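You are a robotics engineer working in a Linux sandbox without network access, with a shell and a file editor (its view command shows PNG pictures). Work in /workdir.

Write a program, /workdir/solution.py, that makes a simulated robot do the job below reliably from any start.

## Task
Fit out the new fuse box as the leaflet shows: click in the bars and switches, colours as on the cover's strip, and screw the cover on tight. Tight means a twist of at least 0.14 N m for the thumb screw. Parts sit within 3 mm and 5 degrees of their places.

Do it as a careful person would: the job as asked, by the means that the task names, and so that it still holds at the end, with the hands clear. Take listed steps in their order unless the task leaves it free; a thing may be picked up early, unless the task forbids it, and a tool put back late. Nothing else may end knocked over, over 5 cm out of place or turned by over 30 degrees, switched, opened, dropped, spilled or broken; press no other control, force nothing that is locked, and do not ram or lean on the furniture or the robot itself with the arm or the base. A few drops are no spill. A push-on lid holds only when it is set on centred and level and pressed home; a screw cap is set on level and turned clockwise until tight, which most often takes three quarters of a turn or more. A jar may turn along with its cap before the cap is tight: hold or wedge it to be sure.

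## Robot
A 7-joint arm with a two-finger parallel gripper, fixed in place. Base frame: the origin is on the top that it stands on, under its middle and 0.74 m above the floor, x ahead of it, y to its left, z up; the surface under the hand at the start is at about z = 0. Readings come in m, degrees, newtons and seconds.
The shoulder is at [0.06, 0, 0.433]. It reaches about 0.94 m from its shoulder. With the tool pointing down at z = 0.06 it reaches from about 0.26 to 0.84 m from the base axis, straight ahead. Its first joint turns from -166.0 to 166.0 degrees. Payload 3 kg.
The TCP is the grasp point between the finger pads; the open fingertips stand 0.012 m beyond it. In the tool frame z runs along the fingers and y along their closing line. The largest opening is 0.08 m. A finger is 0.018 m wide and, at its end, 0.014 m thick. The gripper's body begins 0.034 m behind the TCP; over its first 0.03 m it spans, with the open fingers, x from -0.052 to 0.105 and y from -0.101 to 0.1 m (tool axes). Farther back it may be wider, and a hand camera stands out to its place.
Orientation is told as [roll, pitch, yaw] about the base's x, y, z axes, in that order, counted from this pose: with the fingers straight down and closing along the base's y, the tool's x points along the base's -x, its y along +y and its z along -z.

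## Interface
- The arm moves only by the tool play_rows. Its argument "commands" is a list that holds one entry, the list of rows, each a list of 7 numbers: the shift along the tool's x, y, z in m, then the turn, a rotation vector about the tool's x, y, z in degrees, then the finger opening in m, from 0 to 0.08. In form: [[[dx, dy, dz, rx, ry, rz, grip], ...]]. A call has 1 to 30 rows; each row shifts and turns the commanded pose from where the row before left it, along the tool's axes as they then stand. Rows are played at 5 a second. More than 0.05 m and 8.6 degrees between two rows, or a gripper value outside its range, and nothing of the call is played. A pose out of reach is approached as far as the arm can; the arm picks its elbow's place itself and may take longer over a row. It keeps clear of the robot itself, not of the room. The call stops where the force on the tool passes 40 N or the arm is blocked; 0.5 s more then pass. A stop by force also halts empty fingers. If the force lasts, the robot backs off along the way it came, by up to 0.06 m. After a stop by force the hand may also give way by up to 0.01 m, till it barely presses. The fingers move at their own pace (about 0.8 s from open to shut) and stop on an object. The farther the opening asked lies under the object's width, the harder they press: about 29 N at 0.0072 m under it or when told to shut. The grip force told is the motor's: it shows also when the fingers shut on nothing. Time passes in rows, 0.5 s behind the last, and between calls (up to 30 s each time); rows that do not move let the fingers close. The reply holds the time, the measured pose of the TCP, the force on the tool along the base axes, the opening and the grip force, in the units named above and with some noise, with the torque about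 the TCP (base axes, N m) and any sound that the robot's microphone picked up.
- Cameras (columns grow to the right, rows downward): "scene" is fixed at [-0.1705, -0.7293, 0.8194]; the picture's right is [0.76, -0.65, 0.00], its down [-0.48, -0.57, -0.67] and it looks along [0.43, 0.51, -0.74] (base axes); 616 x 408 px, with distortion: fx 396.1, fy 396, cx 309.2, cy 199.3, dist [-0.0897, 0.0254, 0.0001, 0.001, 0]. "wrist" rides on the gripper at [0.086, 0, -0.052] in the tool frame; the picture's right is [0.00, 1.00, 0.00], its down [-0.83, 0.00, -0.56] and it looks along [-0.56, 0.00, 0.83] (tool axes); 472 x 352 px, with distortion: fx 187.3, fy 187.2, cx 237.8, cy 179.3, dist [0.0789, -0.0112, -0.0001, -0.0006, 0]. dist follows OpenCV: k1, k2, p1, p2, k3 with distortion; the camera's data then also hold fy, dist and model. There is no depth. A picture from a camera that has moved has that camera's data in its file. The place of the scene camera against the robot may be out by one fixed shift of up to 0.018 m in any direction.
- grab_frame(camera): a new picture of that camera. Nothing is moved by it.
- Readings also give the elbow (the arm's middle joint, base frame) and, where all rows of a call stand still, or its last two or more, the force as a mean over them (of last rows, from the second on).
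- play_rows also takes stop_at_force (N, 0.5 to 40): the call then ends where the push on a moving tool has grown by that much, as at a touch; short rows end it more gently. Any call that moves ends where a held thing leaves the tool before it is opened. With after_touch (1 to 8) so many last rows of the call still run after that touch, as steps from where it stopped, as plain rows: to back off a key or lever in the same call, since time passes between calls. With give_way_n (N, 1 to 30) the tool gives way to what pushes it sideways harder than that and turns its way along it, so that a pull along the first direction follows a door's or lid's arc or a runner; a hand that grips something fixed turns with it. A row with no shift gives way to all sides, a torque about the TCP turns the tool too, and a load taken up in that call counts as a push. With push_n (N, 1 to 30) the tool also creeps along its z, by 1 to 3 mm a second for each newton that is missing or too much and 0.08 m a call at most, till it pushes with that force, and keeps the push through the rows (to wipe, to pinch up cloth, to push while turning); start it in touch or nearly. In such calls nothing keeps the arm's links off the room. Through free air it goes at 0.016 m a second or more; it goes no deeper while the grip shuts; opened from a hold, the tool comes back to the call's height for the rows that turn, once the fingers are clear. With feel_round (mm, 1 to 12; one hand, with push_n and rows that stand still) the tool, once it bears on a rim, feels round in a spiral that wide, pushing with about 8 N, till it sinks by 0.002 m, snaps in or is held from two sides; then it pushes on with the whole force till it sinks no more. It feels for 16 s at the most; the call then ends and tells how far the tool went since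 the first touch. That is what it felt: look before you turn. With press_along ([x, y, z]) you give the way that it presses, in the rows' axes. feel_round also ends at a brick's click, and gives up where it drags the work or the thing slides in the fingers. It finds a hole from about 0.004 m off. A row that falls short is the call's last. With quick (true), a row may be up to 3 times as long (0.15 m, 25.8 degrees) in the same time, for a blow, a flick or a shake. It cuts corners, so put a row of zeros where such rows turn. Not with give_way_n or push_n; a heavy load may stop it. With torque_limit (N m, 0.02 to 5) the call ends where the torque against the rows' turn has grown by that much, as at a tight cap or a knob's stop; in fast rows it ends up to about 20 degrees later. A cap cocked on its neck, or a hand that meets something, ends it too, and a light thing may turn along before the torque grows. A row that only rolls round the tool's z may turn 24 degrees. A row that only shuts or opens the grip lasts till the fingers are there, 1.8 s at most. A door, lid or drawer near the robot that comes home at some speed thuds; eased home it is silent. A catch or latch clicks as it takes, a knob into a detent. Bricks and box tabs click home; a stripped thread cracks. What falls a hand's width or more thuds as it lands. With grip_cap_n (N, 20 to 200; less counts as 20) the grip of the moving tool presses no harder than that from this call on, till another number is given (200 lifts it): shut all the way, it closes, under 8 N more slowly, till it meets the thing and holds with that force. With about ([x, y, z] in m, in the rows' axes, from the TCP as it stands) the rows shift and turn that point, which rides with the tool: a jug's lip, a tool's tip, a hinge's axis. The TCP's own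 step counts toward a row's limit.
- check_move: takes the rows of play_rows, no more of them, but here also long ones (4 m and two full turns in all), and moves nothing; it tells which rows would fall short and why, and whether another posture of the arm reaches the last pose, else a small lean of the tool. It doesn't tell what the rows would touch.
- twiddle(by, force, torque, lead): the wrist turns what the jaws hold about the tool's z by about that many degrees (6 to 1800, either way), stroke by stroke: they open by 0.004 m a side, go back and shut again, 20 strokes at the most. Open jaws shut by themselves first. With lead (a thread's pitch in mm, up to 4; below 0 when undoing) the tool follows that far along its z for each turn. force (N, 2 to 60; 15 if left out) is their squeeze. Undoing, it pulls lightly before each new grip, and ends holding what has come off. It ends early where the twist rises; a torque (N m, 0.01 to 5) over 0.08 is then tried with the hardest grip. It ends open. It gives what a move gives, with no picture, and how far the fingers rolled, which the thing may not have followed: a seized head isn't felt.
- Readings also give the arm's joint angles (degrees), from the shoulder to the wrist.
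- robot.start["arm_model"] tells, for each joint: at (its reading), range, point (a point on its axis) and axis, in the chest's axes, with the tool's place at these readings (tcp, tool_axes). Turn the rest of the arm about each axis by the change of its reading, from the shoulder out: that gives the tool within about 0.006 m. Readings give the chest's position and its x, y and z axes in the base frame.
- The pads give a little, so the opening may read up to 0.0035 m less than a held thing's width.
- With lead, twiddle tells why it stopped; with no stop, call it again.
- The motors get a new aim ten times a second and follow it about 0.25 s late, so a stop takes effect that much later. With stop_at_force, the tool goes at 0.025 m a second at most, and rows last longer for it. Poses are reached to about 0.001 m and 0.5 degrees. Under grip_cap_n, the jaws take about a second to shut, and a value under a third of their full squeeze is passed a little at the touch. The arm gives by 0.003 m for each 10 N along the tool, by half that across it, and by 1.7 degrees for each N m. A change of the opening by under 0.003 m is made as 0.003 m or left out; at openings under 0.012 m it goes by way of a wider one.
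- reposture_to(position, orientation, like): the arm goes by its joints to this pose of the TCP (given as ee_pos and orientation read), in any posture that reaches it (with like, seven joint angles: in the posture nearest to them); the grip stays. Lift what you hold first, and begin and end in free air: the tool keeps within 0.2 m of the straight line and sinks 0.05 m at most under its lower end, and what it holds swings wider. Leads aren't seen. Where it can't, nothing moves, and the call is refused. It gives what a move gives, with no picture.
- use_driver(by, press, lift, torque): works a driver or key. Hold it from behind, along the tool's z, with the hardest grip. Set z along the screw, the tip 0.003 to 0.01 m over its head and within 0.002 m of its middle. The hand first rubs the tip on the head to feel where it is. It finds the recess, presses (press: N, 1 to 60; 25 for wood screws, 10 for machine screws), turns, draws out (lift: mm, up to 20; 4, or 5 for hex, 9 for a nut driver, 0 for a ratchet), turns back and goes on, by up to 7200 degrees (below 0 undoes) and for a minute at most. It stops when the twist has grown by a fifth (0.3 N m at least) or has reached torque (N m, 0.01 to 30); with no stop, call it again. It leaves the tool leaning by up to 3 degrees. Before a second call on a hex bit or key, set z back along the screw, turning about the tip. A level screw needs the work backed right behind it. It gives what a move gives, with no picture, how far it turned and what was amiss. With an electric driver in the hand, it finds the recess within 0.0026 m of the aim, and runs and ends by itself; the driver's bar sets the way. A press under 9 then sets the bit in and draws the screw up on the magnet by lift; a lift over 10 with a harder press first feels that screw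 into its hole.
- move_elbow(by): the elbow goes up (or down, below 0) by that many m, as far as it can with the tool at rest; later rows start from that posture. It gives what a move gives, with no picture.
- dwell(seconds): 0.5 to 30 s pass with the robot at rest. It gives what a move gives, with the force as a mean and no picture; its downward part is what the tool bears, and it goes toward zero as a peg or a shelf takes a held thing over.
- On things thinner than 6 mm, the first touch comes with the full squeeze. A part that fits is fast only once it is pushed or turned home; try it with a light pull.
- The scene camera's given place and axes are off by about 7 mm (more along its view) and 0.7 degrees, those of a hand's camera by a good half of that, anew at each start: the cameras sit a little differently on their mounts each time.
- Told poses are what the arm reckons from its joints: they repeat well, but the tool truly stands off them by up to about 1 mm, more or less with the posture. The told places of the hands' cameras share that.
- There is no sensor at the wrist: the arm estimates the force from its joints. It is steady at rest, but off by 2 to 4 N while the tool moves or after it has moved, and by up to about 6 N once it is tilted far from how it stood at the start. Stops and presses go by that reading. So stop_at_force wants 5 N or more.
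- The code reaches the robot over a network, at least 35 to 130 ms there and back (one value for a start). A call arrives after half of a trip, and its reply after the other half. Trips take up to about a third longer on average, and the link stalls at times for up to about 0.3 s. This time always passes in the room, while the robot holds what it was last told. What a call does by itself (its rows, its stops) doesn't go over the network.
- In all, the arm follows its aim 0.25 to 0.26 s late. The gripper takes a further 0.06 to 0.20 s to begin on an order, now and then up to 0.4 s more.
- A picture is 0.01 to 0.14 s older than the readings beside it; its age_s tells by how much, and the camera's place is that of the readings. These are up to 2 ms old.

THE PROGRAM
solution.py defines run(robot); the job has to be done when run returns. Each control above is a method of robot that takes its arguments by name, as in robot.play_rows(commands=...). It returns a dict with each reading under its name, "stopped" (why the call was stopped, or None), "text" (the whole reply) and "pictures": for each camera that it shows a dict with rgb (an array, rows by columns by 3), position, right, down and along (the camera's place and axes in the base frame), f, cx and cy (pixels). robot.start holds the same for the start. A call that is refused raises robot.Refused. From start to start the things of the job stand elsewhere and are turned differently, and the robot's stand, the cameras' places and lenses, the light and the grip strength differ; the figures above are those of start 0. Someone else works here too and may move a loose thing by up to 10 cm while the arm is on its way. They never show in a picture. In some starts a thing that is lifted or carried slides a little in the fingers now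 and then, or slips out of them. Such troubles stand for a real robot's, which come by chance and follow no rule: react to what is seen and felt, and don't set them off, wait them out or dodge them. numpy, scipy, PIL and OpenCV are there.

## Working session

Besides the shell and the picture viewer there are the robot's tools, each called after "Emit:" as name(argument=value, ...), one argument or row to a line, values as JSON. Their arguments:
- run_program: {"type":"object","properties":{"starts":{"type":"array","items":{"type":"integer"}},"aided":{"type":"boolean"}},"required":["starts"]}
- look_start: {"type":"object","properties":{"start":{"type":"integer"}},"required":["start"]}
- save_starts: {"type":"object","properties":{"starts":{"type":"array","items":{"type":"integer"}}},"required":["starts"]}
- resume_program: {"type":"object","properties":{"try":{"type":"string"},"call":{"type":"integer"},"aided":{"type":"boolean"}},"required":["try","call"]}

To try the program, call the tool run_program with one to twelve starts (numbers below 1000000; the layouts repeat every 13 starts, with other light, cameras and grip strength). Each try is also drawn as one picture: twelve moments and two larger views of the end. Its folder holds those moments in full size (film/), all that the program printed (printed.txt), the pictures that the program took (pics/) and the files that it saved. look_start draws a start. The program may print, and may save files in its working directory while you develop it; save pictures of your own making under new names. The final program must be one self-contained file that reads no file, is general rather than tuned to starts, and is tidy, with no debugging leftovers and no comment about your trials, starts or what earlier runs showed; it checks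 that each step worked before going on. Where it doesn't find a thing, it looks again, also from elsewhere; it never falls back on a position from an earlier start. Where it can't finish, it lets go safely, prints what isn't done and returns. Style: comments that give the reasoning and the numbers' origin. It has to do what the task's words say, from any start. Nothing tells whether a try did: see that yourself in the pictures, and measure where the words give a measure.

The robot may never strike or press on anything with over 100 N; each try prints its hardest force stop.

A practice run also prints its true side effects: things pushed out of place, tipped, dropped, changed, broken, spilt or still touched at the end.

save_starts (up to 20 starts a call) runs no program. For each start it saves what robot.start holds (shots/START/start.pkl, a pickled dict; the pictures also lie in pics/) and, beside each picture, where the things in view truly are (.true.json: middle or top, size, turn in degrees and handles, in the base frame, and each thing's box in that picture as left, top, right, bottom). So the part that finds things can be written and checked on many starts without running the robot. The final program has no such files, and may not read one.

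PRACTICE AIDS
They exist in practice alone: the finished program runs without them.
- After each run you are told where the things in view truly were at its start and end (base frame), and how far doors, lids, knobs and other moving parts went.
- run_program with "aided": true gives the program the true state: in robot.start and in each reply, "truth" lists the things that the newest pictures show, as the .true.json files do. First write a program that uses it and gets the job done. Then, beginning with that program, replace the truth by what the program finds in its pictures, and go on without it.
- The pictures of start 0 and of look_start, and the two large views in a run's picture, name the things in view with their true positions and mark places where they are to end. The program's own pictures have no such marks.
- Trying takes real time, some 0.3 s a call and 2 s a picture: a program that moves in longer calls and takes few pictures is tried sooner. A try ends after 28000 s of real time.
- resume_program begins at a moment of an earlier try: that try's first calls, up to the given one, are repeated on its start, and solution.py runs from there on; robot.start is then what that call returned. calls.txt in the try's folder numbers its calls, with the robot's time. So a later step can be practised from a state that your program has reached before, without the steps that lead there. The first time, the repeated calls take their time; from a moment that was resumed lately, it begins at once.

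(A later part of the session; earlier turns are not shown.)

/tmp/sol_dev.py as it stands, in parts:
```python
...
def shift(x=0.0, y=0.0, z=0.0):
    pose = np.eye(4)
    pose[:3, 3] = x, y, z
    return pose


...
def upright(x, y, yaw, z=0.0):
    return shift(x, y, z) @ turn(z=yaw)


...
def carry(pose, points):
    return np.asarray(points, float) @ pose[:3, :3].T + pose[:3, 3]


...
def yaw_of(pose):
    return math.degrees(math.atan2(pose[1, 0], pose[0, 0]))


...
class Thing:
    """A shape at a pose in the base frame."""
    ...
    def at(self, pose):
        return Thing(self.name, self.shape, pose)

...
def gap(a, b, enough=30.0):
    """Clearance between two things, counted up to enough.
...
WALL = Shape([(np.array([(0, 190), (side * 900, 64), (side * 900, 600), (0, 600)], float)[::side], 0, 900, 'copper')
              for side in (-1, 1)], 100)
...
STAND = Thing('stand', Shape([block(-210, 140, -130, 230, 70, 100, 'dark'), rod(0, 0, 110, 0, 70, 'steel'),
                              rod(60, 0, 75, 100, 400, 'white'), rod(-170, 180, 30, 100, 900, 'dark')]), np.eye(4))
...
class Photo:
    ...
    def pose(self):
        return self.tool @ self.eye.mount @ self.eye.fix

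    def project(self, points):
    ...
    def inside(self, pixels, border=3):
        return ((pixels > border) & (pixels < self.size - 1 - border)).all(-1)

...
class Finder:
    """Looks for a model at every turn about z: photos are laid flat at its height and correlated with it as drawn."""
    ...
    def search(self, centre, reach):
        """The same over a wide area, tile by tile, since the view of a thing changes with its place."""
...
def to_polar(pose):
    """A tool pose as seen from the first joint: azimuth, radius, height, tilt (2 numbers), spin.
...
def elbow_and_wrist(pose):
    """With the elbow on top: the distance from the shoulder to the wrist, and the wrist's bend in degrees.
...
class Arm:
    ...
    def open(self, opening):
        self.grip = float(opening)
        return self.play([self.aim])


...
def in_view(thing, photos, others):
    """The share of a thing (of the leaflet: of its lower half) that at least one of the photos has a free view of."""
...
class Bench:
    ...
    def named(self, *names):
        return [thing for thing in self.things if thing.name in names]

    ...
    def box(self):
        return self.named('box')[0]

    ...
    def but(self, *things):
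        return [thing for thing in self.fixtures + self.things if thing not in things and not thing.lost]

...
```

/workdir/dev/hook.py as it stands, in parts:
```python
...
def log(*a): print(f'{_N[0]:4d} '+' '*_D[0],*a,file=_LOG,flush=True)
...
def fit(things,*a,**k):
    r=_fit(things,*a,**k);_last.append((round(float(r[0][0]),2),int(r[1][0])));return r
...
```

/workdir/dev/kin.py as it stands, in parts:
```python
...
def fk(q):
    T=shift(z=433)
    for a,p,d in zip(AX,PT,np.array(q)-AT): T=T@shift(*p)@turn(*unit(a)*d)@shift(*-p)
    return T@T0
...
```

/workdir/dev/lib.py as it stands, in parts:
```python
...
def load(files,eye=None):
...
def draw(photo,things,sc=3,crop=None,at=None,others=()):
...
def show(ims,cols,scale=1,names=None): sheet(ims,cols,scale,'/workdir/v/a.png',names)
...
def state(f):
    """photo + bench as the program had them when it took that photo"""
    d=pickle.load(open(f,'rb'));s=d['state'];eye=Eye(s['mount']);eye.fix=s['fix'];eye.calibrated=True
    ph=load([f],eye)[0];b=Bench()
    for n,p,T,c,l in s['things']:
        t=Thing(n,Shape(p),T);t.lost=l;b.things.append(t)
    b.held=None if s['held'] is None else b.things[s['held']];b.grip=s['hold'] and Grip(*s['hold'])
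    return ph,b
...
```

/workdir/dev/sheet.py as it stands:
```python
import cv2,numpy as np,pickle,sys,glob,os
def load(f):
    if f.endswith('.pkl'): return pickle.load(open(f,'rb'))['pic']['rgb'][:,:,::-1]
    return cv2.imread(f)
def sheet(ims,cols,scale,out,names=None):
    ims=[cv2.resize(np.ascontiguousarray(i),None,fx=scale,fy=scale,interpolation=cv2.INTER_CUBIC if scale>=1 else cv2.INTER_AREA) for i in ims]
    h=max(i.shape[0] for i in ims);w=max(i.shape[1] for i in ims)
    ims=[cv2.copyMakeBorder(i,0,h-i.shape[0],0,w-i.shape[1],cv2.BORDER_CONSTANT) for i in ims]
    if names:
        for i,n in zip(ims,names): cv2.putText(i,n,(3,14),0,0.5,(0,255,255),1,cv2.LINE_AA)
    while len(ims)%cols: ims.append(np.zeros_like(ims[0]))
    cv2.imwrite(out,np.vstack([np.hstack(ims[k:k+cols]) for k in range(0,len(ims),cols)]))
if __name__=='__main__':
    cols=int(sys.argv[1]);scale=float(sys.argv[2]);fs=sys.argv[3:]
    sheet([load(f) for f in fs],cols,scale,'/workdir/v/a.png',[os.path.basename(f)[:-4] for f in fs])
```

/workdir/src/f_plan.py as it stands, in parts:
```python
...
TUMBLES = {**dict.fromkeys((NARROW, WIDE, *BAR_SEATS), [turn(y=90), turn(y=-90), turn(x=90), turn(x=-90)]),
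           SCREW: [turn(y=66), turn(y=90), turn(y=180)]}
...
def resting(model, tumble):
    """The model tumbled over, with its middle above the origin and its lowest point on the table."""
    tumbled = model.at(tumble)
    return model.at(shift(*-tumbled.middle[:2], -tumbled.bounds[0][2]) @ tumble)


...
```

Emit:
run_program(
  starts=[40,43,44,46],
  aided=true,
)

```text
start 40: the program ran to its end; ended at 1667 s after 808 calls; force stops 2, the hardest at 44 N; side effects: none; picture: runs/029_start40/film.png
truly, at the start (base frame, m): back box middle [0.232, -0.077, 0.038], turned -91.0 degrees; front cover middle [0.18, 0.33, 0.025], turned -69.0 degrees; busbar middle [0.404, -0.108, 0.012], turned -86.0 degrees; earth bar middle [0.369, 0.19, 0.015], turned -126.0 degrees; neutral bar middle [0.375, 0.279, 0.015], turned -116.0 degrees; mains isolator middle [0.157, -0.307, 0.035], turned -89.0 degrees; trip unit middle [0.309, -0.297, 0.035], turned -102.0 degrees; black circuit breaker middle [0.441, -0.38, 0.035], turned -83.0 degrees; blue circuit breaker middle [0.207, -0.362, 0.035], turned -91.0 degrees; blue circuit breaker middle [0.388, -0.507, 0.035], turned -69.0 degrees; black circuit breaker middle [0.172, -0.446, 0.035], turned -82.0 degrees; yellow circuit breaker middle [0.331, -0.375, 0.035], turned -91.0 degrees; blue circuit breaker middle [0.222, -0.53, 0.035], turned -66.0 degrees; orange circuit breaker middle [0.293, -0.447, 0.035], turned -98.0 degrees; green circuit breaker middle [0.168, -0.4, 0.035], turned -85.0 degrees; thumb screw middle [0.457, -0.184, 0.023], turned -75.0 degrees
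truly, at the end (base frame, m): back box middle [0.372, 0.123, 0.038], turned -91.0 degrees; front cover middle [0.372, 0.124, 0.071], turned -91.0 degrees; mains isolator middle [0.37, 0.033, 0.066], turned -91.0 degrees; trip unit middle [0.37, 0.069, 0.066], turned -91.0 degrees; black circuit breaker middle [0.372, 0.15, 0.066], turned -92.0 degrees; blue circuit breaker middle [0.373, 0.186, 0.066], turned -91.0 degrees; blue circuit breaker middle [0.372, 0.132, 0.066], turned -91.0 degrees; black circuit breaker middle [0.371, 0.096, 0.066], turned -91.0 degrees; yellow circuit breaker middle [0.373, 0.168, 0.066], turned -92.0 degrees; blue circuit breaker middle [0.371, 0.114, 0.066], turned -91.0 degrees; orange circuit breaker middle [0.374, 0.204, 0.066], turned -91.0 degrees; green circuit breaker middle [0.374, 0.222, 0.066], turned -91.0 degrees; thumb screw middle [0.375, 0.256, 0.08], turned -78.0 degrees; thumb screw middle [0.369, -0.01, 0.08], turned 70.0 degrees; screw rack middle [0.464, -0.208, 0.011], turned -75.0 degrees; leaflet middle [0.627, -0.053, 0.133], turned -87.0 degrees

start 43: the program ran to its end; ended at 2585 s after 1461 calls; force stops 1, the hardest at 40 N; side effects: none; picture: runs/029_start43/film.png
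truly, at the start (base frame, m): back box middle [0.267, -0.059, 0.038], turned -99.0 degrees; front cover middle [0.198, 0.318, 0.025], turned -72.0 degrees; busbar middle [0.438, 0.006, 0.012], turned -90.0 degrees; earth bar middle [0.487, 0.1, 0.015], turned -93.0 degrees; neutral bar middle [0.403, 0.257, 0.015], turned -105.0 degrees; mains isolator middle [0.211, -0.293, 0.035], turned -93.0 degrees; trip unit middle [0.34, -0.296, 0.035], turned -93.0 degrees; black circuit breaker middle [0.312, -0.403, 0.035], turned -85.0 degrees; blue circuit breaker middle [0.128, -0.351, 0.035], turned -85.0 degrees; blue circuit breaker middle [0.451, -0.485, 0.035], turned -111.0 degrees; black circuit breaker middle [0.316, -0.489, 0.035], turned -78.0 degrees; yellow circuit breaker middle [0.359, -0.352, 0.035], turned -80.0 degrees; blue circuit breaker middle [0.122, -0.503, 0.035], turned -73.0 degrees; orange circuit breaker middle [0.416, -0.43, 0.035], turned -90.0 degrees; green circuit breaker middle [0.137, -0.41, 0.035], turned -119.0 degrees; thumb screw middle [0.477, -0.153, 0.023], turned -95.0 degrees
truly, at the end (base frame, m): back box middle [0.378, 0.09, 0.038], turned -99.0 degrees; front cover middle [0.16, 0.432, 0.025], turned -72.0 degrees; busbar middle [0.347, 0.113, 0.031], turned -98.0 degrees; earth bar middle [0.51, 0.1, 0.006], turned -95.0 degrees; neutral bar middle [0.428, 0.021, 0.033], turned -98.0 degrees; mains isolator middle [0.365, 0.0, 0.066], turned -99.0 degrees; trip unit middle [0.37, 0.036, 0.066], turned -99.0 degrees; black circuit breaker middle [0.374, 0.063, 0.066], turned -98.0 degrees; blue circuit breaker middle [0.377, 0.081, 0.066], turned -98.0 degrees; blue circuit breaker middle [0.508, -0.222, 0.009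], turned 16.0 degrees; black circuit breaker middle [0.382, 0.116, 0.066], turned -99.0 degrees; yellow circuit breaker middle [0.385, 0.134, 0.066], turned -99.0 degrees; blue circuit breaker middle [0.379, 0.098, 0.066], turned -98.0 degrees; orange circuit breaker middle [0.416, -0.431, 0.035], turned -87.0 degrees; green circuit breaker middle [0.137, -0.41, 0.035], turned -119.0 degrees; thumb screw middle [0.465, -0.147, 0.023], turned -111.0 degrees
gave up 152 there is no way to move the earth bar to a free spot
gave up 205 the earth bar is nowhere to be seen
gave up 886 the busbar is nowhere to be seen
gave up 1422 there is no way to move the breaker to a free spot
Not done: the blue switch and all after it, because there is no way to move the breaker to a free spot.

start 44: the program ran to its end; ended at 4787 s after 3142 calls; force stops 0; side effects: none; picture: runs/029_start44/film.png
truly, at the start (base frame, m): back box middle [0.258, -0.158, 0.038], turned -103.0 degrees; front cover middle [0.242, 0.252, 0.025], turned -108.0 degrees; busbar middle [0.431, -0.155, 0.012], turned -84.0 degrees; earth bar middle [0.433, 0.02, 0.015], turned -59.0 degrees; neutral bar middle [0.479, 0.135, 0.015], turned -119.0 degrees; mains isolator middle [0.149, -0.389, 0.035], turned -108.0 degrees; trip unit middle [0.253, -0.392, 0.035], turned -90.0 degrees; black circuit breaker middle [0.399, -0.491, 0.035], turned -87.0 degrees; blue circuit breaker middle [0.222, -0.455, 0.035], turned -93.0 degrees; blue circuit breaker middle [0.422, -0.602, 0.035], turned -120.0 degrees; black circuit breaker middle [0.112, -0.501, 0.035], turned -122.0 degrees; yellow circuit breaker middle [0.408, -0.445, 0.035], turned -101.0 degrees; blue circuit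 breaker middle [0.236, -0.622, 0.035], turned -105.0 degrees; orange circuit breaker middle [0.31, -0.532, 0.035], turned -86.0 degrees; green circuit breaker middle [0.21, -0.508, 0.035], turned -91.0 degrees; thumb screw middle [0.433, -0.275, 0.023], turned -90.0 degrees
truly, at the end (base frame, m): back box middle [0.266, -0.316, 0.038], turned -97.0 degrees; front cover middle [0.266, -0.316, 0.071], turned -98.0 degrees; mains isolator middle [0.254, -0.405, 0.066], turned -97.0 degrees; trip unit middle [0.259, -0.37, 0.066], turned -98.0 degrees; black circuit breaker middle [0.405, -0.348, 0.021], turned -158.0 degrees; blue circuit breaker middle [0.265, -0.325, 0.066], turned -97.0 degrees; black circuit breaker middle [0.262, -0.343, 0.066], turned -97.0 degrees; thumb screw middle [0.433, -0.275, 0.031], turned -133.0 degrees; thumb screw middle [0.451, -0.321, 0.023], turned -32.0 degrees; screw rack middle [0.445, -0.298, 0.011], turned -79.0 degrees
gave up 986 the earth bar is nowhere to be seen
gave up 2014 there is no way to move the breaker to a free spot
gave up 3014 the fingers do not get round the thumb screw
gave up 3064 the arm was stopped on its way
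gave up 3094 the arm was stopped on its way
gave up 3140 the screw is out of reach

start 46: the program ran to its end; ended at 1746 s after 935 calls; force stops 1, the hardest at 40 N; side effects: none; picture: runs/029_start46/film.png
truly, at the start (base frame, m): back box middle [0.248, -0.047, 0.038], turned -80.0 degrees; front cover middle [0.188, 0.345, 0.025], turned -76.0 degrees; busbar middle [0.456, -0.023, 0.012], turned -90.0 degrees; earth bar middle [0.352, 0.208, 0.015], turned -56.0 degrees; neutral bar middle [0.452, 0.174, 0.015], turned -95.0 degrees; mains isolator middle [0.23, -0.301, 0.035], turned -93.0 degrees; trip unit middle [0.342, -0.277, 0.035], turned -77.0 degrees; black circuit breaker middle [0.316, -0.392, 0.035], turned -83.0 degrees; blue circuit breaker middle [0.128, -0.258, 0.035], turned -91.0 degrees; blue circuit breaker middle [0.368, -0.528, 0.035], turned -111.0 degrees; black circuit breaker middle [0.187, -0.445, 0.035], turned -76.0 degrees; yellow circuit breaker middle [0.429, -0.366, 0.035], turned -76.0 degrees; blue circuit breaker middle [0.159, -0.52, 0.035], turned -115.0 degrees; orange circuit breaker middle [0.307, -0.45, 0.035], turned -100.0 degrees; green circuit breaker middle [0.103, -0.324, 0.035], turned -114.0 degrees; thumb screw middle [0.439, -0.228, 0.023], turned -97.0 degrees
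truly, at the end (base frame, m): back box middle [0.325, 0.187, 0.038], turned -83.0 degrees; front cover middle [0.068, 0.425, 0.025], turned -75.0 degrees; busbar middle [0.289, 0.201, 0.03], turned -83.0 degrees; earth bar middle [0.377, 0.254, 0.033], turned -83.0 degrees; neutral bar middle [0.391, 0.135, 0.033], turned -84.0 degrees; mains isolator middle [0.335, 0.098, 0.066], turned -84.0 degrees; trip unit middle [0.331, 0.133, 0.066], turned -84.0 degrees; black circuit breaker middle [0.328, 0.161, 0.066], turned -84.0 degrees; blue circuit breaker middle [0.326, 0.178, 0.066], turned -84.0 degrees; blue circuit breaker middle [0.506, -0.017, 0.041], turned -177.0 degrees; black circuit breaker middle [0.318, -0.006, 0.031], turned -95.0 degrees; yellow circuit breaker middle [0.429, -0.366, 0.035], turned -76.0 degrees; blue circuit breaker middle [0.324, 0.196, 0.066], turned -84.0 degrees; orange circuit breaker middle [0.307, -0.45, 0.035], turned -100.0 degrees; green circuit breaker middle [0.103, -0.324, 0.035], turned -114.0 degrees; thumb screw middle [0.438, -0.228, 0.023], turned -97.0 degrees
gave up 917 there is no way to move the breaker to a free spot
Not done: the black switch and all after it, because there is no way to move the breaker to a free spot.
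```

```bash
cd /workdir; for s in 40 43 44 46; do echo "== $s"; dev/lg 029_start$s 260 | grep "DROP\|TROUBLE\|found \|GAVE\|TRUTH\|END" | sed -E 's/([0-9])\.[0-9]([], ])/\1\2/g' | uniq -f1 | cut -c1-150 | awk '{k=$0; sub(/^ *[0-9]+ /,"",k); c[k]++; if (c[k]<=2) print}' | head -48; done
```

```text
== 40
 35 found cover@[124 416 0 0 0 -68]
 110 found box@[372 123 0 0 0 -91]
 167 DROP busbar [517 -321 150] box frame [440 156 150 ]
 168 TROUBLE the busbar has slipped
 175 found busbar@[558 -349 0 0 0 56]
 205 DROP busbar [525 -354 148] box frame [473 165 148]
 206 TROUBLE the busbar has slipped
 213 found busbar@[558 -378 0 0 0 118]
 300 DROP breaker [441 -377 173] box frame [499 80 173]
 301 TROUBLE the breaker has slipped
 307 found breaker@[442 -382 8 65 71 -65 ]
 313 TROUBLE the breaker is not as it seemed
 350 DROP breaker [479 13 192] box frame [107 109 192]
 351 TROUBLE the breaker has slipped
 358 found breaker@[478 -98 0 0 0 -84]
 469 DROP breaker [329 -372 172] box frame [497 -30 172]
 477 found breaker@[372 -395 8 59 75 -59 ]
 506 DROP breaker [381 -427 173] box frame [550 22 173]
 513 found breaker@[384 -426 8 -102 -40 -102]
 808 END photos 85 cpu 119 clock 1666.6
== 43
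 34 found cover@[159 431 0 0 0 -71]
 62 DROP earth bar [486 100 152] box frame [-190 194 152]
 63 TROUBLE the earth bar has slipped
 69 found earth bar@[494 101 6 71 65 65]
 105 found box@[280 -38 0 0 0 -98]
 106 TROUBLE there is no way to move the earth bar to a free spot
 112 found earth bar@[494 101 6 71 65 65]
 112 TROUBLE there is no way to move the earth bar to a free spot
 124 found earth bar@[494 101 6 71 65 65 ]
 148 found earth bar@[494 101 6 72 64 64]
 152 found earth bar@[494 101 6 72 64 64]
 152 GAVE UP there is no way to move the earth bar to a free spot
 166 TRUTH []
 192 TROUBLE the earth bar is nowhere to be seen
 205 GAVE UP the earth bar is nowhere to be seen
 225 found box@[377 89 0 0 0 -98]
 240 DROP busbar [347 113 145] box frame [-18 -32 145]
 241 TROUBLE the busbar has slipped
 253 found busbar@[213 254 6 18 -117 -117]
 253 TROUBLE there is no way to move the busbar to a free spot
 336 TROUBLE the busbar is nowhere to be seen
 368 REFUSED reposture_to it found no way there; nothing moved
 392 TROUBLE the busbar is nowhere to be seen
 395 REFUSED reposture_to it found no way there; nothing moved
 886 GAVE UP the busbar is nowhere to be seen
 901 TRUTH [('busbar', [0.347, 0.113, 0.031], -98, 0, [0.019, 0.042])]
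 910 TROUBLE the wide switch is not as it seemed
 916 found wide switch@[153 -280 0 0 0 -95]
 953 DROP wide switch [340 -293 174] box frame [383 19 174]
 954 TROUBLE the wide switch has slipped
 960 found wide switch@[359 -314 0 0 0 -72 ]
1049 DROP breaker [559 -129 193] box frame [190 212 193]
1050 TROUBLE the breaker has slipped
1084 found breaker@[542 -723 41 85 34 34 ]
1093 DROP breaker [120 -500 174] box frame [621 -167 173]
1094 TROUBLE the breaker has slipped
1101 found breaker@[117 -508 0 0 0 -72]
1162 DROP breaker [358 -350 173] box frame [437 45 173 ]
1169 found breaker@[381 -348 8 62 73 -62]
1265 TROUBLE there is no way to move the breaker to a free spot
1314 found breaker@[281 -701 41 81 45 45]
1320 TROUBLE the breaker is not as it seemed
1376 TROUBLE the breaker is nowhere to be seen
1382 found breaker@[564 -702 41 -28 111 -111]
1382 TROUBLE there is no way to move the breaker to a free spot
1386 found breaker@[553 -699 41 -30 110 -110]
1390 found breaker@[542 -687 41 87 24 24]
1394 found breaker@[541 -687 41 87 24 24]
== 44
 27 DROP wide switch [252 -391 173] box frame [228 46 173]
 28 TROUBLE the wide switch has slipped
 34 found wide switch@[256 -403 0 0 0 -78]
 61 DROP wide switch [148 -388 163] box frame [249 -55 163]
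 62 TROUBLE the wide switch has slipped
 68 found wide switch@[155 -394 17 91 51 -91]
 97 DROP breaker [222 -454 173] box frame [299 29 173]
 98 TROUBLE the breaker has slipped
 105 found wide switch@[70 -450 17 -101 41 101]
 110 found breaker@[235 -456 0 0 0 -92]
 146 found box@[249 -297 0 0 0 -97]
 198 found box@[265 -315 0 0 0 -97]
 210 DROP neutral bar [477 135 137 ] box frame [-474 151 137 ]
 211 TROUBLE the neutral bar has slipped
 217 found neutral bar@[489 133 6 82 43 43]
 271 TROUBLE the fingers do not get round the neutral bar
 281 found neutral bar@[425 393 40 -123 7 123]
 299 TROUBLE the arm was stopped on its way
 301 REFUSED reposture_to it found no way there; nothing moved
 363 DROP earth bar [332 -264 137] box frame [-59 60 137]
 364 TROUBLE the earth bar has slipped
 442 TROUBLE the earth bar is nowhere to be seen
 556 found earth bar@[366 -828 40 23 87 -23]
 556 TROUBLE there is no way to move the earth bar to a free spot
 599 TROUBLE the earth bar is nowhere to be seen
 986 GAVE UP the earth bar is nowhere to be seen
1001 TRUTH []
1033 DROP busbar [369 -283 164] box frame [-46 97 164]
1034 TROUBLE the busbar has slipped
1040 found busbar@[445 -210 6 52 90 90]
1049 TROUBLE the fingers do not get round the busbar
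1135 found busbar@[425 -829 81 -103 38 103]
1141 TROUBLE the busbar is not as it seemed
1190 TROUBLE the busbar is nowhere to be seen
1379 found busbar@[406 -141 6 -88 18 -18]
1393 TROUBLE the busbar has swung in the fingers
1410 TROUBLE the busbar is not as it seemed
1417 found busbar@[403 -68 6 75 -58 -58]
1678 DROP breaker [270 -283 173] box frame [-31 -0 173]
1679 TROUBLE the breaker has slipped
1728 found breaker@[344 -846 41 -51 91 -91]
1728 TROUBLE there is no way to move the breaker to a free spot
1734 found breaker@[446 -784 41 85 33 33]
1734 TROUBLE there is no way to move the breaker to a free spot
1745 found breaker@[403 -800 41 -44 98 -98]
1768 found breaker@[369 -798 41 -46 96 -96]
1774 found breaker@[471 -787 41 85 31 31]
1814 found breaker@[23 -777 41 89 -9 -9]
== 46
 24 TROUBLE the fingers do not get round the cover
 30 found cover@[131 337 0 0 0 -75]
 48 found cover@[67 424 0 0 0 -74]
 59 DROP busbar [455 -77 141] box frame [63 200 141]
 60 TROUBLE the busbar has slipped
 69 found busbar@[463 -22 6 77 -54 -54]
 79 TROUBLE the fingers do not get round the busbar
 86 found busbar@[455 -33 6 60 -81 -81]
 131 DROP earth bar [327 324 149] box frame [-353 140 149]
 132 TROUBLE the earth bar has slipped
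 138 found earth bar@[402 247 6 80 -47 -47]
 177 found box@[329 86 0 0 0 -81]
 235 found box@[326 187 0 0 0 -83]
 427 DROP breaker [409 -295 194] box frame [489 28 193]
 428 TROUBLE the breaker has slipped
 434 found breaker@[519 -136 8 6 -89 6]
 444 DROP breaker [492 -13 193] box frame [218 143 192]
 445 TROUBLE the breaker has slipped
 544 found breaker@[484 -781 41 83 39 39]
 649 DROP breaker [468 95 195 ] box frame [108 132 194]
 662 found breaker@[504 17 41 -3 125 -125]
 690 TROUBLE there is no way to move the breaker to a free spot
 718 found breaker@[431 -776 41 80 48 48]
 718 TROUBLE there is no way to move the breaker to a free spot
 725 found breaker@[524 -750 41 -45 97 -97]
 785 TROUBLE the breaker is nowhere to be seen
 813 found breaker@[345 -728 41 80 48 48]
 819 TROUBLE the breaker is not as it seemed
 826 found breaker@[508 -769 41 82 42 42]
 832 found breaker@[540 -727 41 -41 101 -101]
 859 found breaker@[382 -701 41 83 39 39]
 866 TROUBLE the breaker is not as it seemed
 873 found breaker@[247 -720 41 84 -37 -37]
 886 found breaker@[354 -721 41 82 43 43]
 899 found breaker@[513 -769 41 82 42 42]
 905 found breaker@[549 -734 41 -40 101 -101]
 911 found breaker@[537 -699 41 -32 108 -108]
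 917 found breaker@[532 -686 41 87 25 25]
 917 GAVE UP there is no way to move the breaker to a free spot
 934 TRUTH [('black circuit breaker', [0.328, 0.161, 0.066], -84, 0, [0.031, 0.101]), ('blue circuit breaker', [0.326, 0.178, 0.066], -84, 0, [0.031, 
 935 END photos 123 cpu 342 clock 1745.6
```

```bash
cd /workdir/dev; cat > mov.py <<'E'
"""mov.py RUN:call[r] ... overlays from several runs"""
from lib import *
ims=[];nm=[]
for a in sys.argv[1:]:
    r,c=a.split(':');run=glob.glob(f'/workdir/runs/{r if "_" in r else "029_start"+r}')[0];raw=c.endswith('r');c=int(c.rstrip('r'))
    f=min(glob.glob(run+'/p[0-9]*.pkl'),key=lambda f:abs(int(f[-8:-4])-c));ph,b=state(f)
    th=[t for t in b.things if not t.lost and t.name!='leaflet' and ph.inside(ph.project(carry(t.pose,t.shape.points[::20]))).any()]
    ims.append(draw(ph,[] if raw else th,sc=2 if len(sys.argv)<4 else 1.25));nm.append(r[-2:]+':'+f[-8:-4])
show(ims,2 if len(ims)<5 else 3,1,nm)
E
python mov.py 43:247r 43:1056r 43:1084r 44:370r 44:1685r 46:451r 46:662r 46:544r 44:3000r
```

```text
(no output)
```

View /workdir/v/a.png

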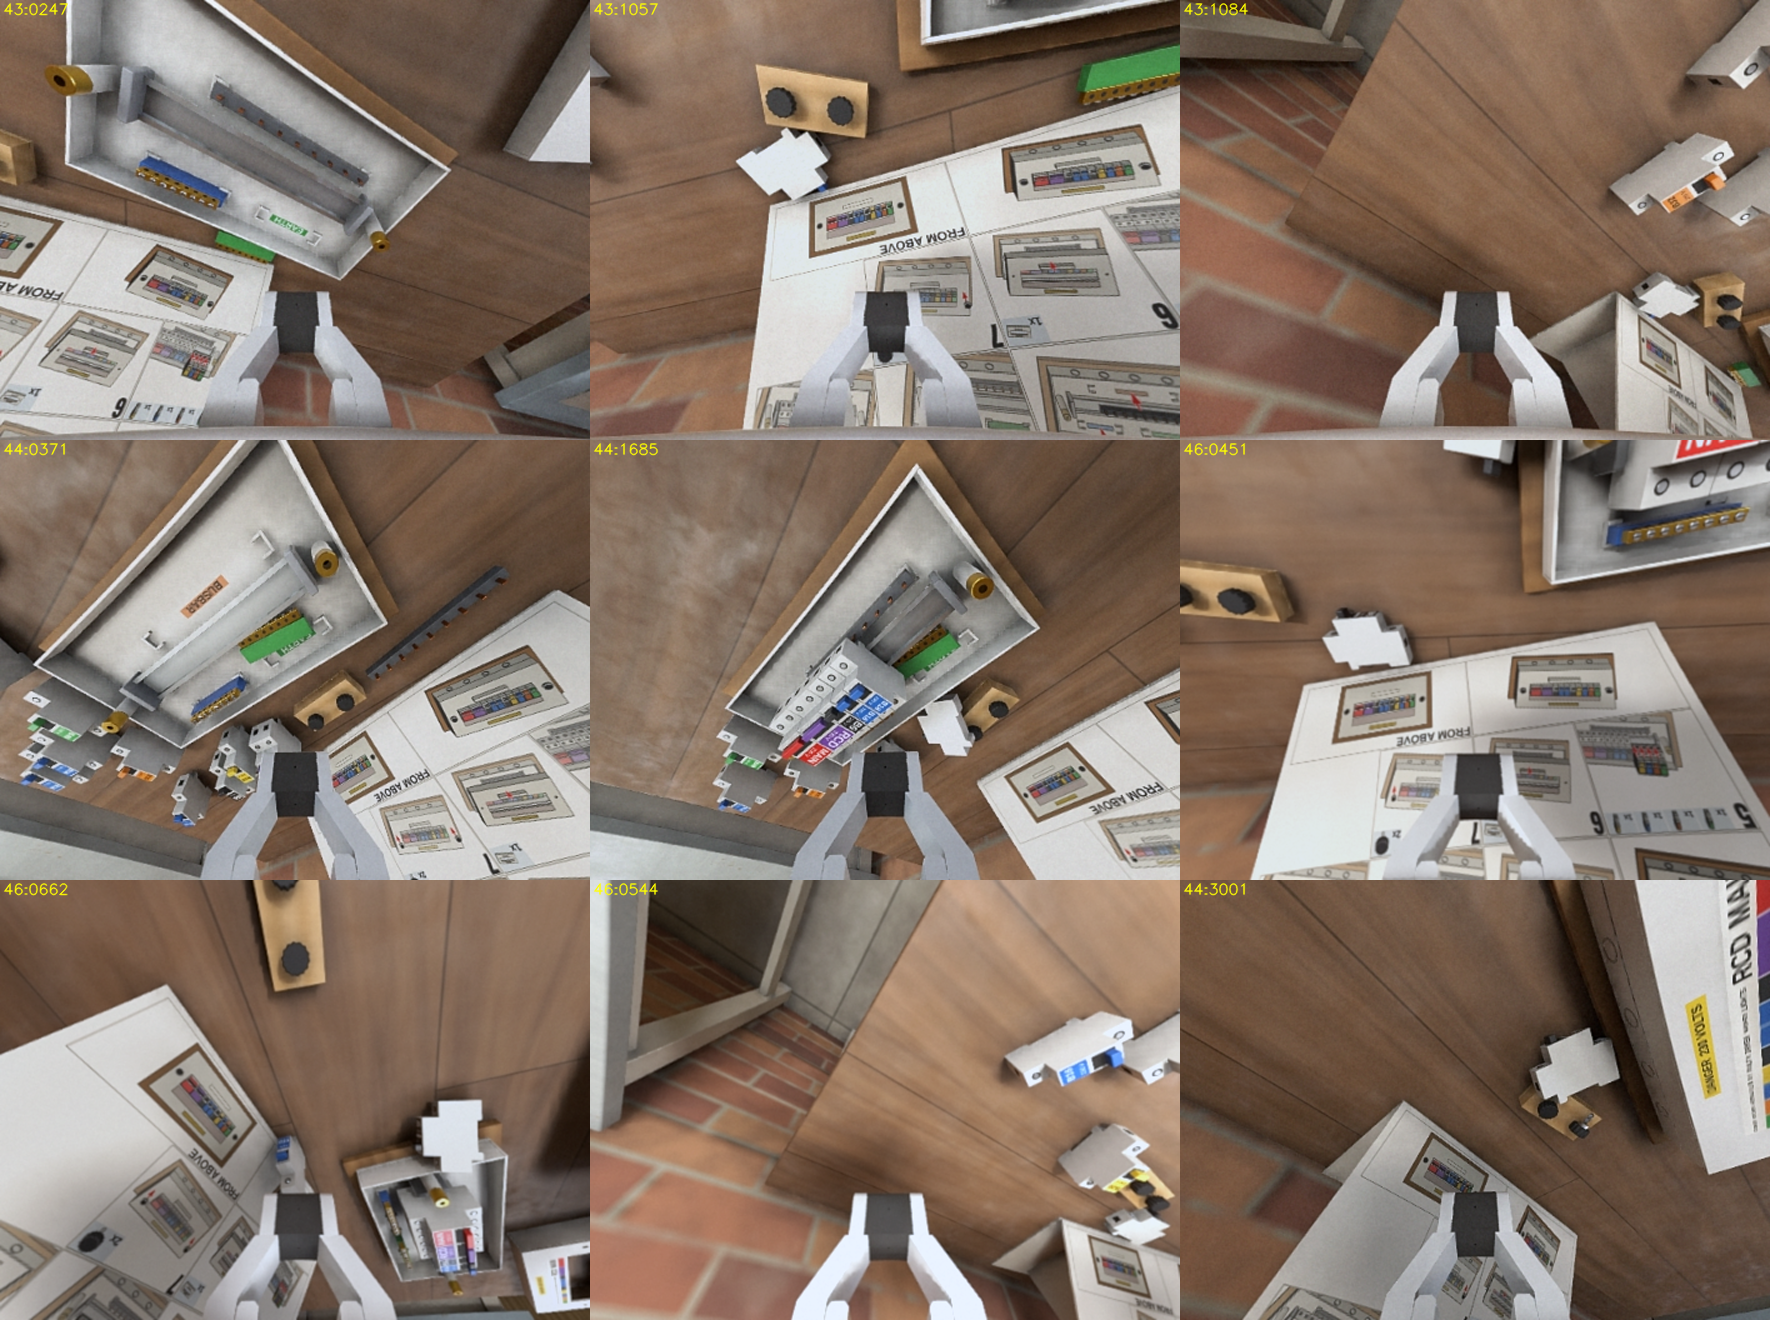

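```bash
cd /workdir; dev/lh 029_start44 217 301 210 | grep -v untwist | head -48; echo; dev/lh 029_start44 1040 1049 200| grep -v untwist; dev/lh 029_start46 14 24 200| grep -v untwist;  dev/lh 029_start46 69 100 200| grep -v untwist; dev/lg 029_start44 300 | awk '$1>3000' | grep "STOP\|SHORT" | cut -c1-220 | head -5
```

```text
 217 fit_bar neutral bar
 217 NO REACH
 217 make_way neutral bar@[489 133 6 82 43 43] [317 -382 17 0 0 -97]
 217 set_aside neutral bar@[489 133 6 82 43 43] [317 -382 17 0 0 -97] []
 225 > {'saf': 9} [499 124 17] F [-0, 0, 0] w 43 
 226 grip [-2 11 14 -89 -7 7] w 29 q [1, 45, 13, 138, 12, -10, -57]
 226 put_down neutral bar@[480 135 6 85 -33 -33 ]
 234 hold True 0 [-2 11 15 -89 -7 7]
 236 > {'saf': 9} [468 126 17] F [-3, -1, 5] w 29 STOP touch
 239 fit_bar neutral bar
 239 NO REACH
 239 make_way neutral bar@[480 135 6 85 -33 -33 ] [317 -382 17 0 0 -97]
 239 set_aside neutral bar@[480 135 6 85 -33 -33 ] [317 -382 17 0 0 -97] []
 248 > {'saf': 9} [470 125 16] F [-2, 1, 3] w 43 
 249 grip [-0 10 14 45 -97 -97] w 29 q [40, 46, -9, 131, -102, 42, -1]
 249 put_down neutral bar@[425 393 40 -123 8 123]
 256 hold True 0.96 [-0 10 14 45 -97 -97]
 258 > {'saf': 9} [410 385 40] F [-1, 4, 6] w 29 
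 261 fit_bar neutral bar
 261 NO REACH
 261 make_way neutral bar@[425 393 40 -123 8 123] [317 -382 17 0 0 -97]
 261 set_aside neutral bar@[425 393 40 -123 8 123] [317 -382 17 0 0 -97] []
 270 > {'saf': 9} [411 396 85] F [-1, 0, 1] w 26 
 270 SHORT [408 396 81 9 139 -3] [411 396 85 8 140 -3] [-21, 98, 70, 131, -144, 101, 118] clock: 485 ee_pos: [0.411, 0.3964, 0.0859]  width: 0.0266 grasp_force: 0 joint angles: [-21, 98, 70,
 271 TROUBLE the fingers do not get round the neutral bar
 272 find_again neutral bar@[426 394 40 -123 8 123]
 281 fit_bar neutral bar
 281 NO REACH
 281 make_way neutral bar@[425 393 40 -123 7 123] [317 -382 17 0 0 -97]
 281 set_aside neutral bar@[425 393 40 -123 7 123] [317 -382 17 0 0 -97] []
 288 > {'saf': 9} [411 395 47] F [-2, 0, 0] w 42 
 289 grip [-7 0 13 69 -69 -69] w 30 q [49, 42, -0, 124, 0, 12, -34]
 289 put_down neutral bar@[425 391 40 -119 15 119]
 292 hold True 0.85 [-7 0 14 69 -68 -69]
 294 > {'saf': 9} [412 394 47] F [-1, 0, 2] w 30 STOP touch
 297 fit_bar neutral bar
 297 NO REACH
 297 make_way neutral bar@[425 391 40 -119 15 119] [317 -382 17 0 0 -97]
 297 set_aside neutral bar@[425 391 40 -119 15 119] [317 -382 17 0 0 -97] []
 299 SHORT [336 316 189 16 129 -7] [336 316 190 6 135 -12 ] [136, 40, -72, 154, -42, 9, 117] clock: 535 ee_pos: [0.336, 0.3166, 0.1902]  width: 0.026 grasp_force: 0 joint angles: [136, 40, -72.7
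 299 TROUBLE the arm was stopped on its way
 300 fit_bar neutral bar
 300 NO REACH
 300 make_way neutral bar@[425 391 40 -119 15 119] [317 -382 17 0 0 -97]
 300 set_aside neutral bar@[425 391 40 -119 15 119] [317 -382 17 0 0 -97] []
 301 REFUSED reposture_to it found no way there; nothing moved

1040 fit_bar busbar
1040 NO REACH
1040 make_way busbar@[445 -210 6 52 90 90] [234 -294 17 0 0 -97]
1040 set_aside busbar@[445 -210 6 52 90 90] [234 -294 17 0 0 -97] []
1047 > {'saf': 9} [419 -141 18] F [-0, 3, -1] w 45 
1049 TROUBLE the fingers do not get round the busbar
 14 ['green', 'orange', 'blue', 'yellow', 'black', 'blue', 'blue', 'black', 'purple', 'red']
 14 === step 2 clock 18 cpu 0
 15 place_box
 15 make_way cover@[188 344 0 0 0 -75] [330 189 45 0 0 -80] 
 15 shift_cover cover@[188 344 0 0 0 -75] [330 189 45 0 0 -80] 
 22 > {'saf': 9} [134 368 50] F [-0, -2, -0] w 24 
 24 TROUBLE the fingers do not get round the cover
 69 place_box
 69 make_way busbar@[463 -22 6 77 -54 -54] [319 165 17 0 0 -80] 
 69 set_aside busbar@[463 -22 6 77 -54 -54] [319 165 17 0 0 -80] 
 77 > {'saf': 9} [452 -24 16] F [0, -2, -0] w 44 
 79 TROUBLE the fingers do not get round the busbar
 80 find_again busbar@[463 -22 6 77 -54 -54]
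 86 place_box
 86 make_way busbar@[455 -33 6 60 -81 -81] [318 168 17 0 0 -80] 
 86 set_aside busbar@[455 -33 6 60 -81 -81] [318 168 17 0 0 -80] 
 93 > {'saf': 9} [433 -64 14] F [-1, -1, -0] w 37 
 94 grip [36 8 11 -0 -127 -127] w 22 q [-9, 42, -3, 147, -14, -9, -71]
 94 put_down busbar@[463 295 6 56 85 85]
 100 hold True 0.82 [36 8 10 -0 -127 -127 ]
3013 > {'saf': 9} [452.2 -255.7 54.3] F [-0.8, 1.3, 2.5] w 34.9 STOP touch
3036 SHORT [282 -183.4 127 100 149.7 0.1] [283.9 -184.1 126 156.9 85.4 0.4] [-84.8, 18.1, 25.7, 161.9, -87.6, 7.5, -209.9] clock: 4675.3 ee_pos: [0.2839, -0.1841, 0.126] orientation: [1.3, -0.4, -122.9] ft_force: [-1.5, 
3040 SHORT [384.4 -266.8 148.3 -156.2 -85 1.7] [285.4 -184.7 127.4 156.5 85.2 0.8] [-93.6, 19.5, 33.9, 161.8, -89.8, 10.2, -208.9] clock: 4678.3 ee_pos: [0.2854, -0.1847, 0.1274] orientation: [1.8, -0.4, -122.9] ft_force
3042 SHORT [384.9 -266.2 147.7 -158 -86 0.4] [294.9 -191.2 129 155.9 84.9 0.5] [-103.0, 22.7, 43.6, 160.6, -90.0, 15.1, -209.5] clock: 4680.5 ee_pos: [0.2949, -0.1912, 0.129] orientation: [2.3, -0.9, -122.9] ft_force: [-
3044 SHORT [385.8 -265.1 148.3 155.9 84.9 0.5] [300.7 -194.4 129 155.6 84.7 0.8] [-102.5, 23.2, 43.5, 159.8, -90.2, 15.2, -209.1] clock: 4682.5 ee_pos: [0.3007, -0.1944, 0.129] orientation: [2.8, -0.9, -122.9] ft_force: 
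```

```bash
cd /workdir/dev; sed -n 1,25p kin.py; cat > t44.py <<'E'
from lib import *
import re,kin
rows=[]
for f in sorted(glob.glob('/workdir/runs/02[5-9]_*/log.txt')):
    for l in open(f):
        m=re.search(r' grip .* q (\[.*\])',l) or re.search(r'SHORT \[.*?\] \[.*?\] (\[.*?\])',l)
        if m:
            q=np.array(eval(m.group(1)));T=kin.fk(q);p=to_polar(T)
            if abs(p[3])>8 or abs(p[4])>25 or abs(q[4])>40: rows.append((round(p[3]),round(p[4]),round(elbow_and_wrist(T)[1]),round(p[1]),'q3',round(q[2]),'q5',round(q[4]),'q6',round(q[5]),'q7+spin',round(q[6]+p[5]),f[14:25],l.split()[0],'SHORT' in l))
last=None
for r in sorted(rows,key=lambda r:r[2]):
    if r[:4]!=last: print(*r)
    last=r[:4]
E
python t44.py | awk '!($NF=="True" && c[$(NF-2)]++>3)' | head -70
```

```text
from lib import *
from scipy.optimize import least_squares
M=pickle.load(open('/workdir/shots/0/start.pkl','rb'))['arm_model']
AX=np.array(M['axis']);PT=np.array(M['point'])*1000;AT=np.array(M['at']);RG=np.array(M['range'])
T0=np.eye(4);T0[:3,:3]=np.array(M['tool_axes']).T;T0[:3,3]=np.array(M['tcp'])*1000
def fk(q):
    T=shift(z=433)
    for a,p,d in zip(AX,PT,np.array(q)-AT): T=T@shift(*p)@turn(*unit(a)*d)@shift(*-p)
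    return T@T0
def ik(T,like,w=1e-3,bounds=True):
    like=np.array(like,float)
    f=lambda q:np.r_[twist(inverse(T)@fk(q))*(1,1,1,5,5,5),w*(q-like)*10]
    r=least_squares(f,np.clip(like,RG[:,0]+.1,RG[:,1]-.1),bounds=tuple(RG.T) if bounds else (-np.inf,np.inf));return r.x,np.linalg.norm(r.fun[:6])
def jac(q):
    T=fk(q);return np.array([twist(inverse(T)@fk(q+np.eye(7)[k]*.01))/.01 for k in range(7)]).T
def track(q,poses):
    q=np.array(q,float)
    for P in poses:
        for _ in range(6):
            J=jac(q);W=np.array((1,1,1,5,5,5.))[:,None];e=twist(inverse(fk(q))@P)
            d=np.linalg.solve((J*W).T@(J*W)+np.eye(7)*1e-2,(J*W).T@(e*W[:,0]));q=np.clip(q+d,*RG.T)
    return q
def canon(T):
    p=to_polar(T);return ik(T,[p[0],10,0,145,0,10,-p[5]])
0 0 -23 266 q3 -32 q5 -48 q6 -30 q7+spin 46 025_start27 219 False
0 0 -23 268 q3 28 q5 44 q6 -27 q7+spin -41 025_start27 236 False
0 0 -23 273 q3 18 q5 -121 q6 13 q7+spin 97 025_start29 190 False
0 0 -21 264 q3 7 q5 -125 q6 5 q7+spin 107 025_start28 418 False
0 0 -21 277 q3 33 q5 52 q6 -28 q7+spin -50 025_start34 164 False
0 0 -20 283 q3 -17 q5 117 q6 11 q7+spin -94 025_start29 233 False
0 0 -19 299 q3 26 q5 49 q6 -23 q7+spin -45 025_start34 181 False
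0 0 -17 299 q3 -6 q5 116 q6 4 q7+spin -98 025_start27 313 False
0 0 -16 305 q3 -28 q5 -56 q6 -21 q7+spin 51 025_start32 522 False
0 0 -16 314 q3 -19 q5 -42 q6 -17 q7+spin 37 025_start36 181 False
-10 -17 -16 523 q3 -25 q5 -22 q6 -16 q7+spin 35 029_start43 1179 False
15 2 -15 267 q3 44 q5 61 q6 -19 q7+spin -74 027_start42 196 False
10 1 -15 305 q3 2 q5 106 q6 9 q7+spin -98 027_start42 218 False
0 0 -14 324 q3 19 q5 48 q6 -15 q7+spin -42 025_start26 245 False
5 9 -14 222 q3 -8 q5 103 q6 12 q7+spin -86 025_start28 289 False
-10 -3 -14 363 q3 -140 q5 -109 q6 40 q7+spin 81 025_start36 134 False
-15 3 -14 261 q3 -46 q5 -70 q6 -20 q7+spin 81 027_start40 214 False
-15 2 -14 265 q3 -39 q5 -46 q6 -15 q7+spin 58 027_start46 191 False
-10 -3 -14 362 q3 -6 q5 -103 q6 6 q7+spin 97 027_start49 137 False
-15 3 -14 261 q3 -46 q5 -66 q6 -20 q7+spin 77 029_start40 99 False
-15 3 -14 265 q3 -23 q5 -105 q6 2 q7+spin 107 029_start46 166 False
0 0 -13 332 q3 -17 q5 100 q6 10 q7+spin -80 025_start35 162 False
-19 -41 -13 744 q3 -34 q5 -89 q6 -2 q7+spin 112 025_start37 388 False
-15 -4 -13 365 q3 -24 q5 -8 q6 -12 q7+spin 24 027_start49 155 False
0 0 -12 334 q3 -12 q5 98 q6 7 q7+spin -79 025_start26 290 False
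0 0 -11 361 q3 13 q5 84 q6 -9 q7+spin -75 025_start27 155 False
0 0 -11 331 q3 16 q5 51 q6 -12 q7+spin -43 025_start28 370 False
0 0 -11 349 q3 18 q5 71 q6 -12 q7+spin -63 025_start34 226 False
-12 9 -11 243 q3 -26 q5 -32 q6 -11 q7+spin 41 025_start34 343 False
0 0 -11 340 q3 -10 q5 95 q6 6 q7+spin -77 025_start37 678 False
-9 3 -11 295 q3 -13 q5 -95 q6 3 q7+spin 89 027_start40 234 False
-15 3 -11 275 q3 -38 q5 -54 q6 -12 q7+spin 63 027_start47 159 False
-10 3 -11 297 q3 -6 q5 -96 q6 6 q7+spin 88 027_start47 179 False
-4 2 -11 313 q3 -22 q5 -44 q6 -12 q7+spin 42 027_start48 213 False
0 0 -10 344 q3 12 q5 76 q6 -7 q7+spin -64 025_start33 371 False
0 0 -10 340 q3 12 q5 42 q6 -9 q7+spin -35 025_start33 801 False
0 0 -10 348 q3 12 q5 45 q6 -10 q7+spin -38 025_start34 196 False
0 0 -9 370 q3 0 q5 84 q6 0 q7+spin -70 025_start26 184 False
0 0 -9 356 q3 11 q5 56 q6 -8 q7+spin -47 025_start34 211 False
0 0 -8 379 q3 7 q5 59 q6 -6 q7+spin -49 025_start30 90 False
5 1 -8 366 q3 -144 q5 -96 q6 24 q7+spin 64 025_start35 88 False
0 -2 -8 291 q3 34 q5 -90 q6 10 q7+spin -292 029_start44 3040 True
3 10 -7 235 q3 19 q5 52 q6 -6 q7+spin -43 025_start26 231 False
0 0 -7 379 q3 142 q5 96 q6 28 q7+spin -66 025_start32 171 False
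-3 -4 -7 430 q3 -6 q5 -66 q6 -2 q7+spin 58 025_start33 137 False
0 0 -7 376 q3 -8 q5 82 q6 5 q7+spin -66 025_start33 211 False
-43 -26 -7 429 q3 -10 q5 -103 q6 42 q7+spin 119 029_start44 249 False
0 -1 -7 290 q3 26 q5 -88 q6 8 q7+spin -293 029_start44 3036 True
-1 -2 -7 303 q3 44 q5 -90 q6 15 q7+spin -293 029_start44 3042 True
-1 -3 -7 309 q3 44 q5 -90 q6 15 q7+spin -293 029_start44 3044 True
0 0 -6 383 q3 -2 q5 -59 q6 -2 q7+spin 48 025_start29 216 False
-5 1 -5 379 q3 -4 q5 40 q6 -4 q7+spin -28 025_start34 241 False
0 0 -5 393 q3 -13 q5 78 q6 8 q7+spin -61 025_start35 116 False
0 0 -3 378 q3 -1 q5 -45 q6 -1 q7+spin 36 025_start32 125 False
0 0 -3 404 q3 -5 q5 63 q6 4 q7+spin -50 025_start33 196 False
-9 5 -3 363 q3 -14 q5 -21 q6 -2 q7+spin 25 027_start42 158 False
41 -18 -3 359 q3 0 q5 96 q6 44 q7+spin -107 029_start44 1447 False
0 0 -2 401 q3 0 q5 -41 q6 0 q7+spin 33 025_start26 697 False
0 0 -2 408 q3 1 q5 -42 q6 1 q7+spin 34 025_start26 722 False
0 0 -2 391 q3 4 q5 -52 q6 3 q7+spin 41 025_start32 140 False
-3 4 -2 379 q3 -4 q5 41 q6 0 q7+spin -30 025_start34 134 False
0 0 -2 402 q3 -2 q5 49 q6 2 q7+spin -39 025_start35 277 False
0 0 -1 268 q3 12 q5 -48 q6 2 q7+spin 34 025_start27 223 True
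0 0 -1 405 q3 -2 q5 42 q6 2 q7+spin -34 025_start30 306 False
0 0 -1 398 q3 7 q5 -54 q6 5 q7+spin 42 025_start32 155 False
0 0 -1 417 q3 4 q5 -47 q6 3 q7+spin 37 025_start34 619 False
0 0 -1 408 q3 -1 q5 41 q6 2 q7+spin -33 025_start36 397 False
0 0 0 428 q3 -19 q5 69 q6 13 q7+spin -52 025_start26 291 True
0 0 0 422 q3 6 q5 -49 q6 5 q7+spin 39 025_start26 476 False
0 0 0 443 q3 -15 q5 66 q6 12 q7+spin -51 025_start29 121 False
```

```bash
cd /workdir/dev; cat > cases.py <<'E'
from lib import *
def st(run,c):
    run=glob.glob(f'/workdir/runs/{run if "_" in run else "029_start"+run}')[0]
    f=min(glob.glob(run+'/p[0-9]*.pkl'),key=lambda f:abs(int(f[-8:-4])-c));ph,b=state(f)
    back=next((l.pose for l in b.named('leaflet')),b.box.pose@shift(y=220));b.fixtures=[STAND,Thing('wall',WALL,upright(*back[:2,3],yaw_of(back)))]
    return ph,b
def photos_of(run,a,z,eye):
    run=glob.glob(f'/workdir/runs/{run if "_" in run else "029_start"+run}')[0]
    return load([f for f in sorted(glob.glob(run+'/p[0-9]*.pkl')) if a<=int(f[-8:-4])<=z],eye)
# run, first call, last call, rough truth
CASES=[('43',247,330,(347,113,31)),('43',1057,1084,(508,-222,9)),('44',371,440,(310,-265,25)),('44',1685,1728,(405,-348,21)),('46',451,544,(318,-6,31)),('44',1055,1135,(410,-140,8))]
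E
cat > t45.py <<'E'
from cases import *
ph,b=st('43',1057);t=[t for t in b.things if t.lost][0];oth=b.but(t)
for tum in [np.eye(4),*TUMBLES[t.name]]:
    m=resting(t,tum);t0=time.time();F=Finder(m,[ph],oth);pk=F.search(t.middle*(1,1,0),170)[:3];print('t',round(time.time()-t0,2))
    for s,p in pk:
        th=m.at(p);r=fit([th],[ph],oth,radii=(4,3,4,3,2,2));print(round(s,2),th.middle,r,[(o.name,round(gap(th,o),1)) for o in oth if gap(th,o)<3],in_view(th,[ph],oth))
E
python t45.py
```

```text
t 0.5
0.55 [446.44 -55.52  34.75] (array([0.38]), array([189.])) [('box', -7.3)] 0.6890756302521008
0.46 [ 472.83 -160.49   34.75] (array([0.18]), array([141.])) [('screw rack', -10.7), ('thumb screw', -8.5), ('thumb screw', -8.8)] 0.6218487394957983
0.45 [ 452.02 -163.02   34.75] (array([0.27]), array([205.])) [('screw rack', -10.7), ('thumb screw', -0.5)] 0.8571428571428571
t 0.6
0.56 [ 506.94 -221.78    8.85] (array([0.79]), array([58.])) [('leaflet', -1.4), ('screw rack', -10.8), ('thumb screw', -2.7)] 0.7647058823529411
0.55 [ 522.7  -231.9     8.85] (array([0.42]), array([76.])) [('leaflet', -2.6), ('screw rack', -0.1)] 0.6302521008403361
0.47 [ 522.54 -231.86    8.85] (array([0.38]), array([76.])) [('leaflet', -2.6), ('screw rack', -0.1)] 0.6386554621848739
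t 0.72
0.67 [ 507.04 -221.81    8.85] (array([0.96]), array([54.])) [('leaflet', 0.1), ('screw rack', -10.8), ('thumb screw', -0.2)] 0.7647058823529411
0.43 [ 470.16 -167.69    8.85] (array([0.2]), array([65.])) [('screw rack', -10.8), ('thumb screw', -8.8), ('thumb screw', -5.0)] 0.4789915966386555
0.42 [415.73 -55.6    8.85] (array([0.43]), array([61.])) [('box', -6.4)] 0.18487394957983194
t 0.78
0.56 [448.04 -63.6   41.  ] (array([0.16]), array([87.])) [('box', -6.3)] 0.8151260504201681
0.52 [ 450.23 -166.05   41.  ] (array([0.27]), array([88.])) [('screw rack', -10.3), ('thumb screw', 0.9)] 0.865546218487395
0.48 [ 451.55 -145.91   41.  ] (array([0.4]), array([141.])) [('screw rack', -7.8)] 0.907563025210084
t 0.91
0.54 [446.63 -56.43  41.  ] (array([0.29]), array([87.])) [('box', -6.5)] 0.7563025210084033
0.52 [ 452.3  -153.69   41.  ] (array([0.29]), array([149.])) [('screw rack', -7.8)] 0.8823529411764706
0.41 [ 431.8  -136.92   41.  ] (array([0.26]), array([117.])) [] 1.0
```

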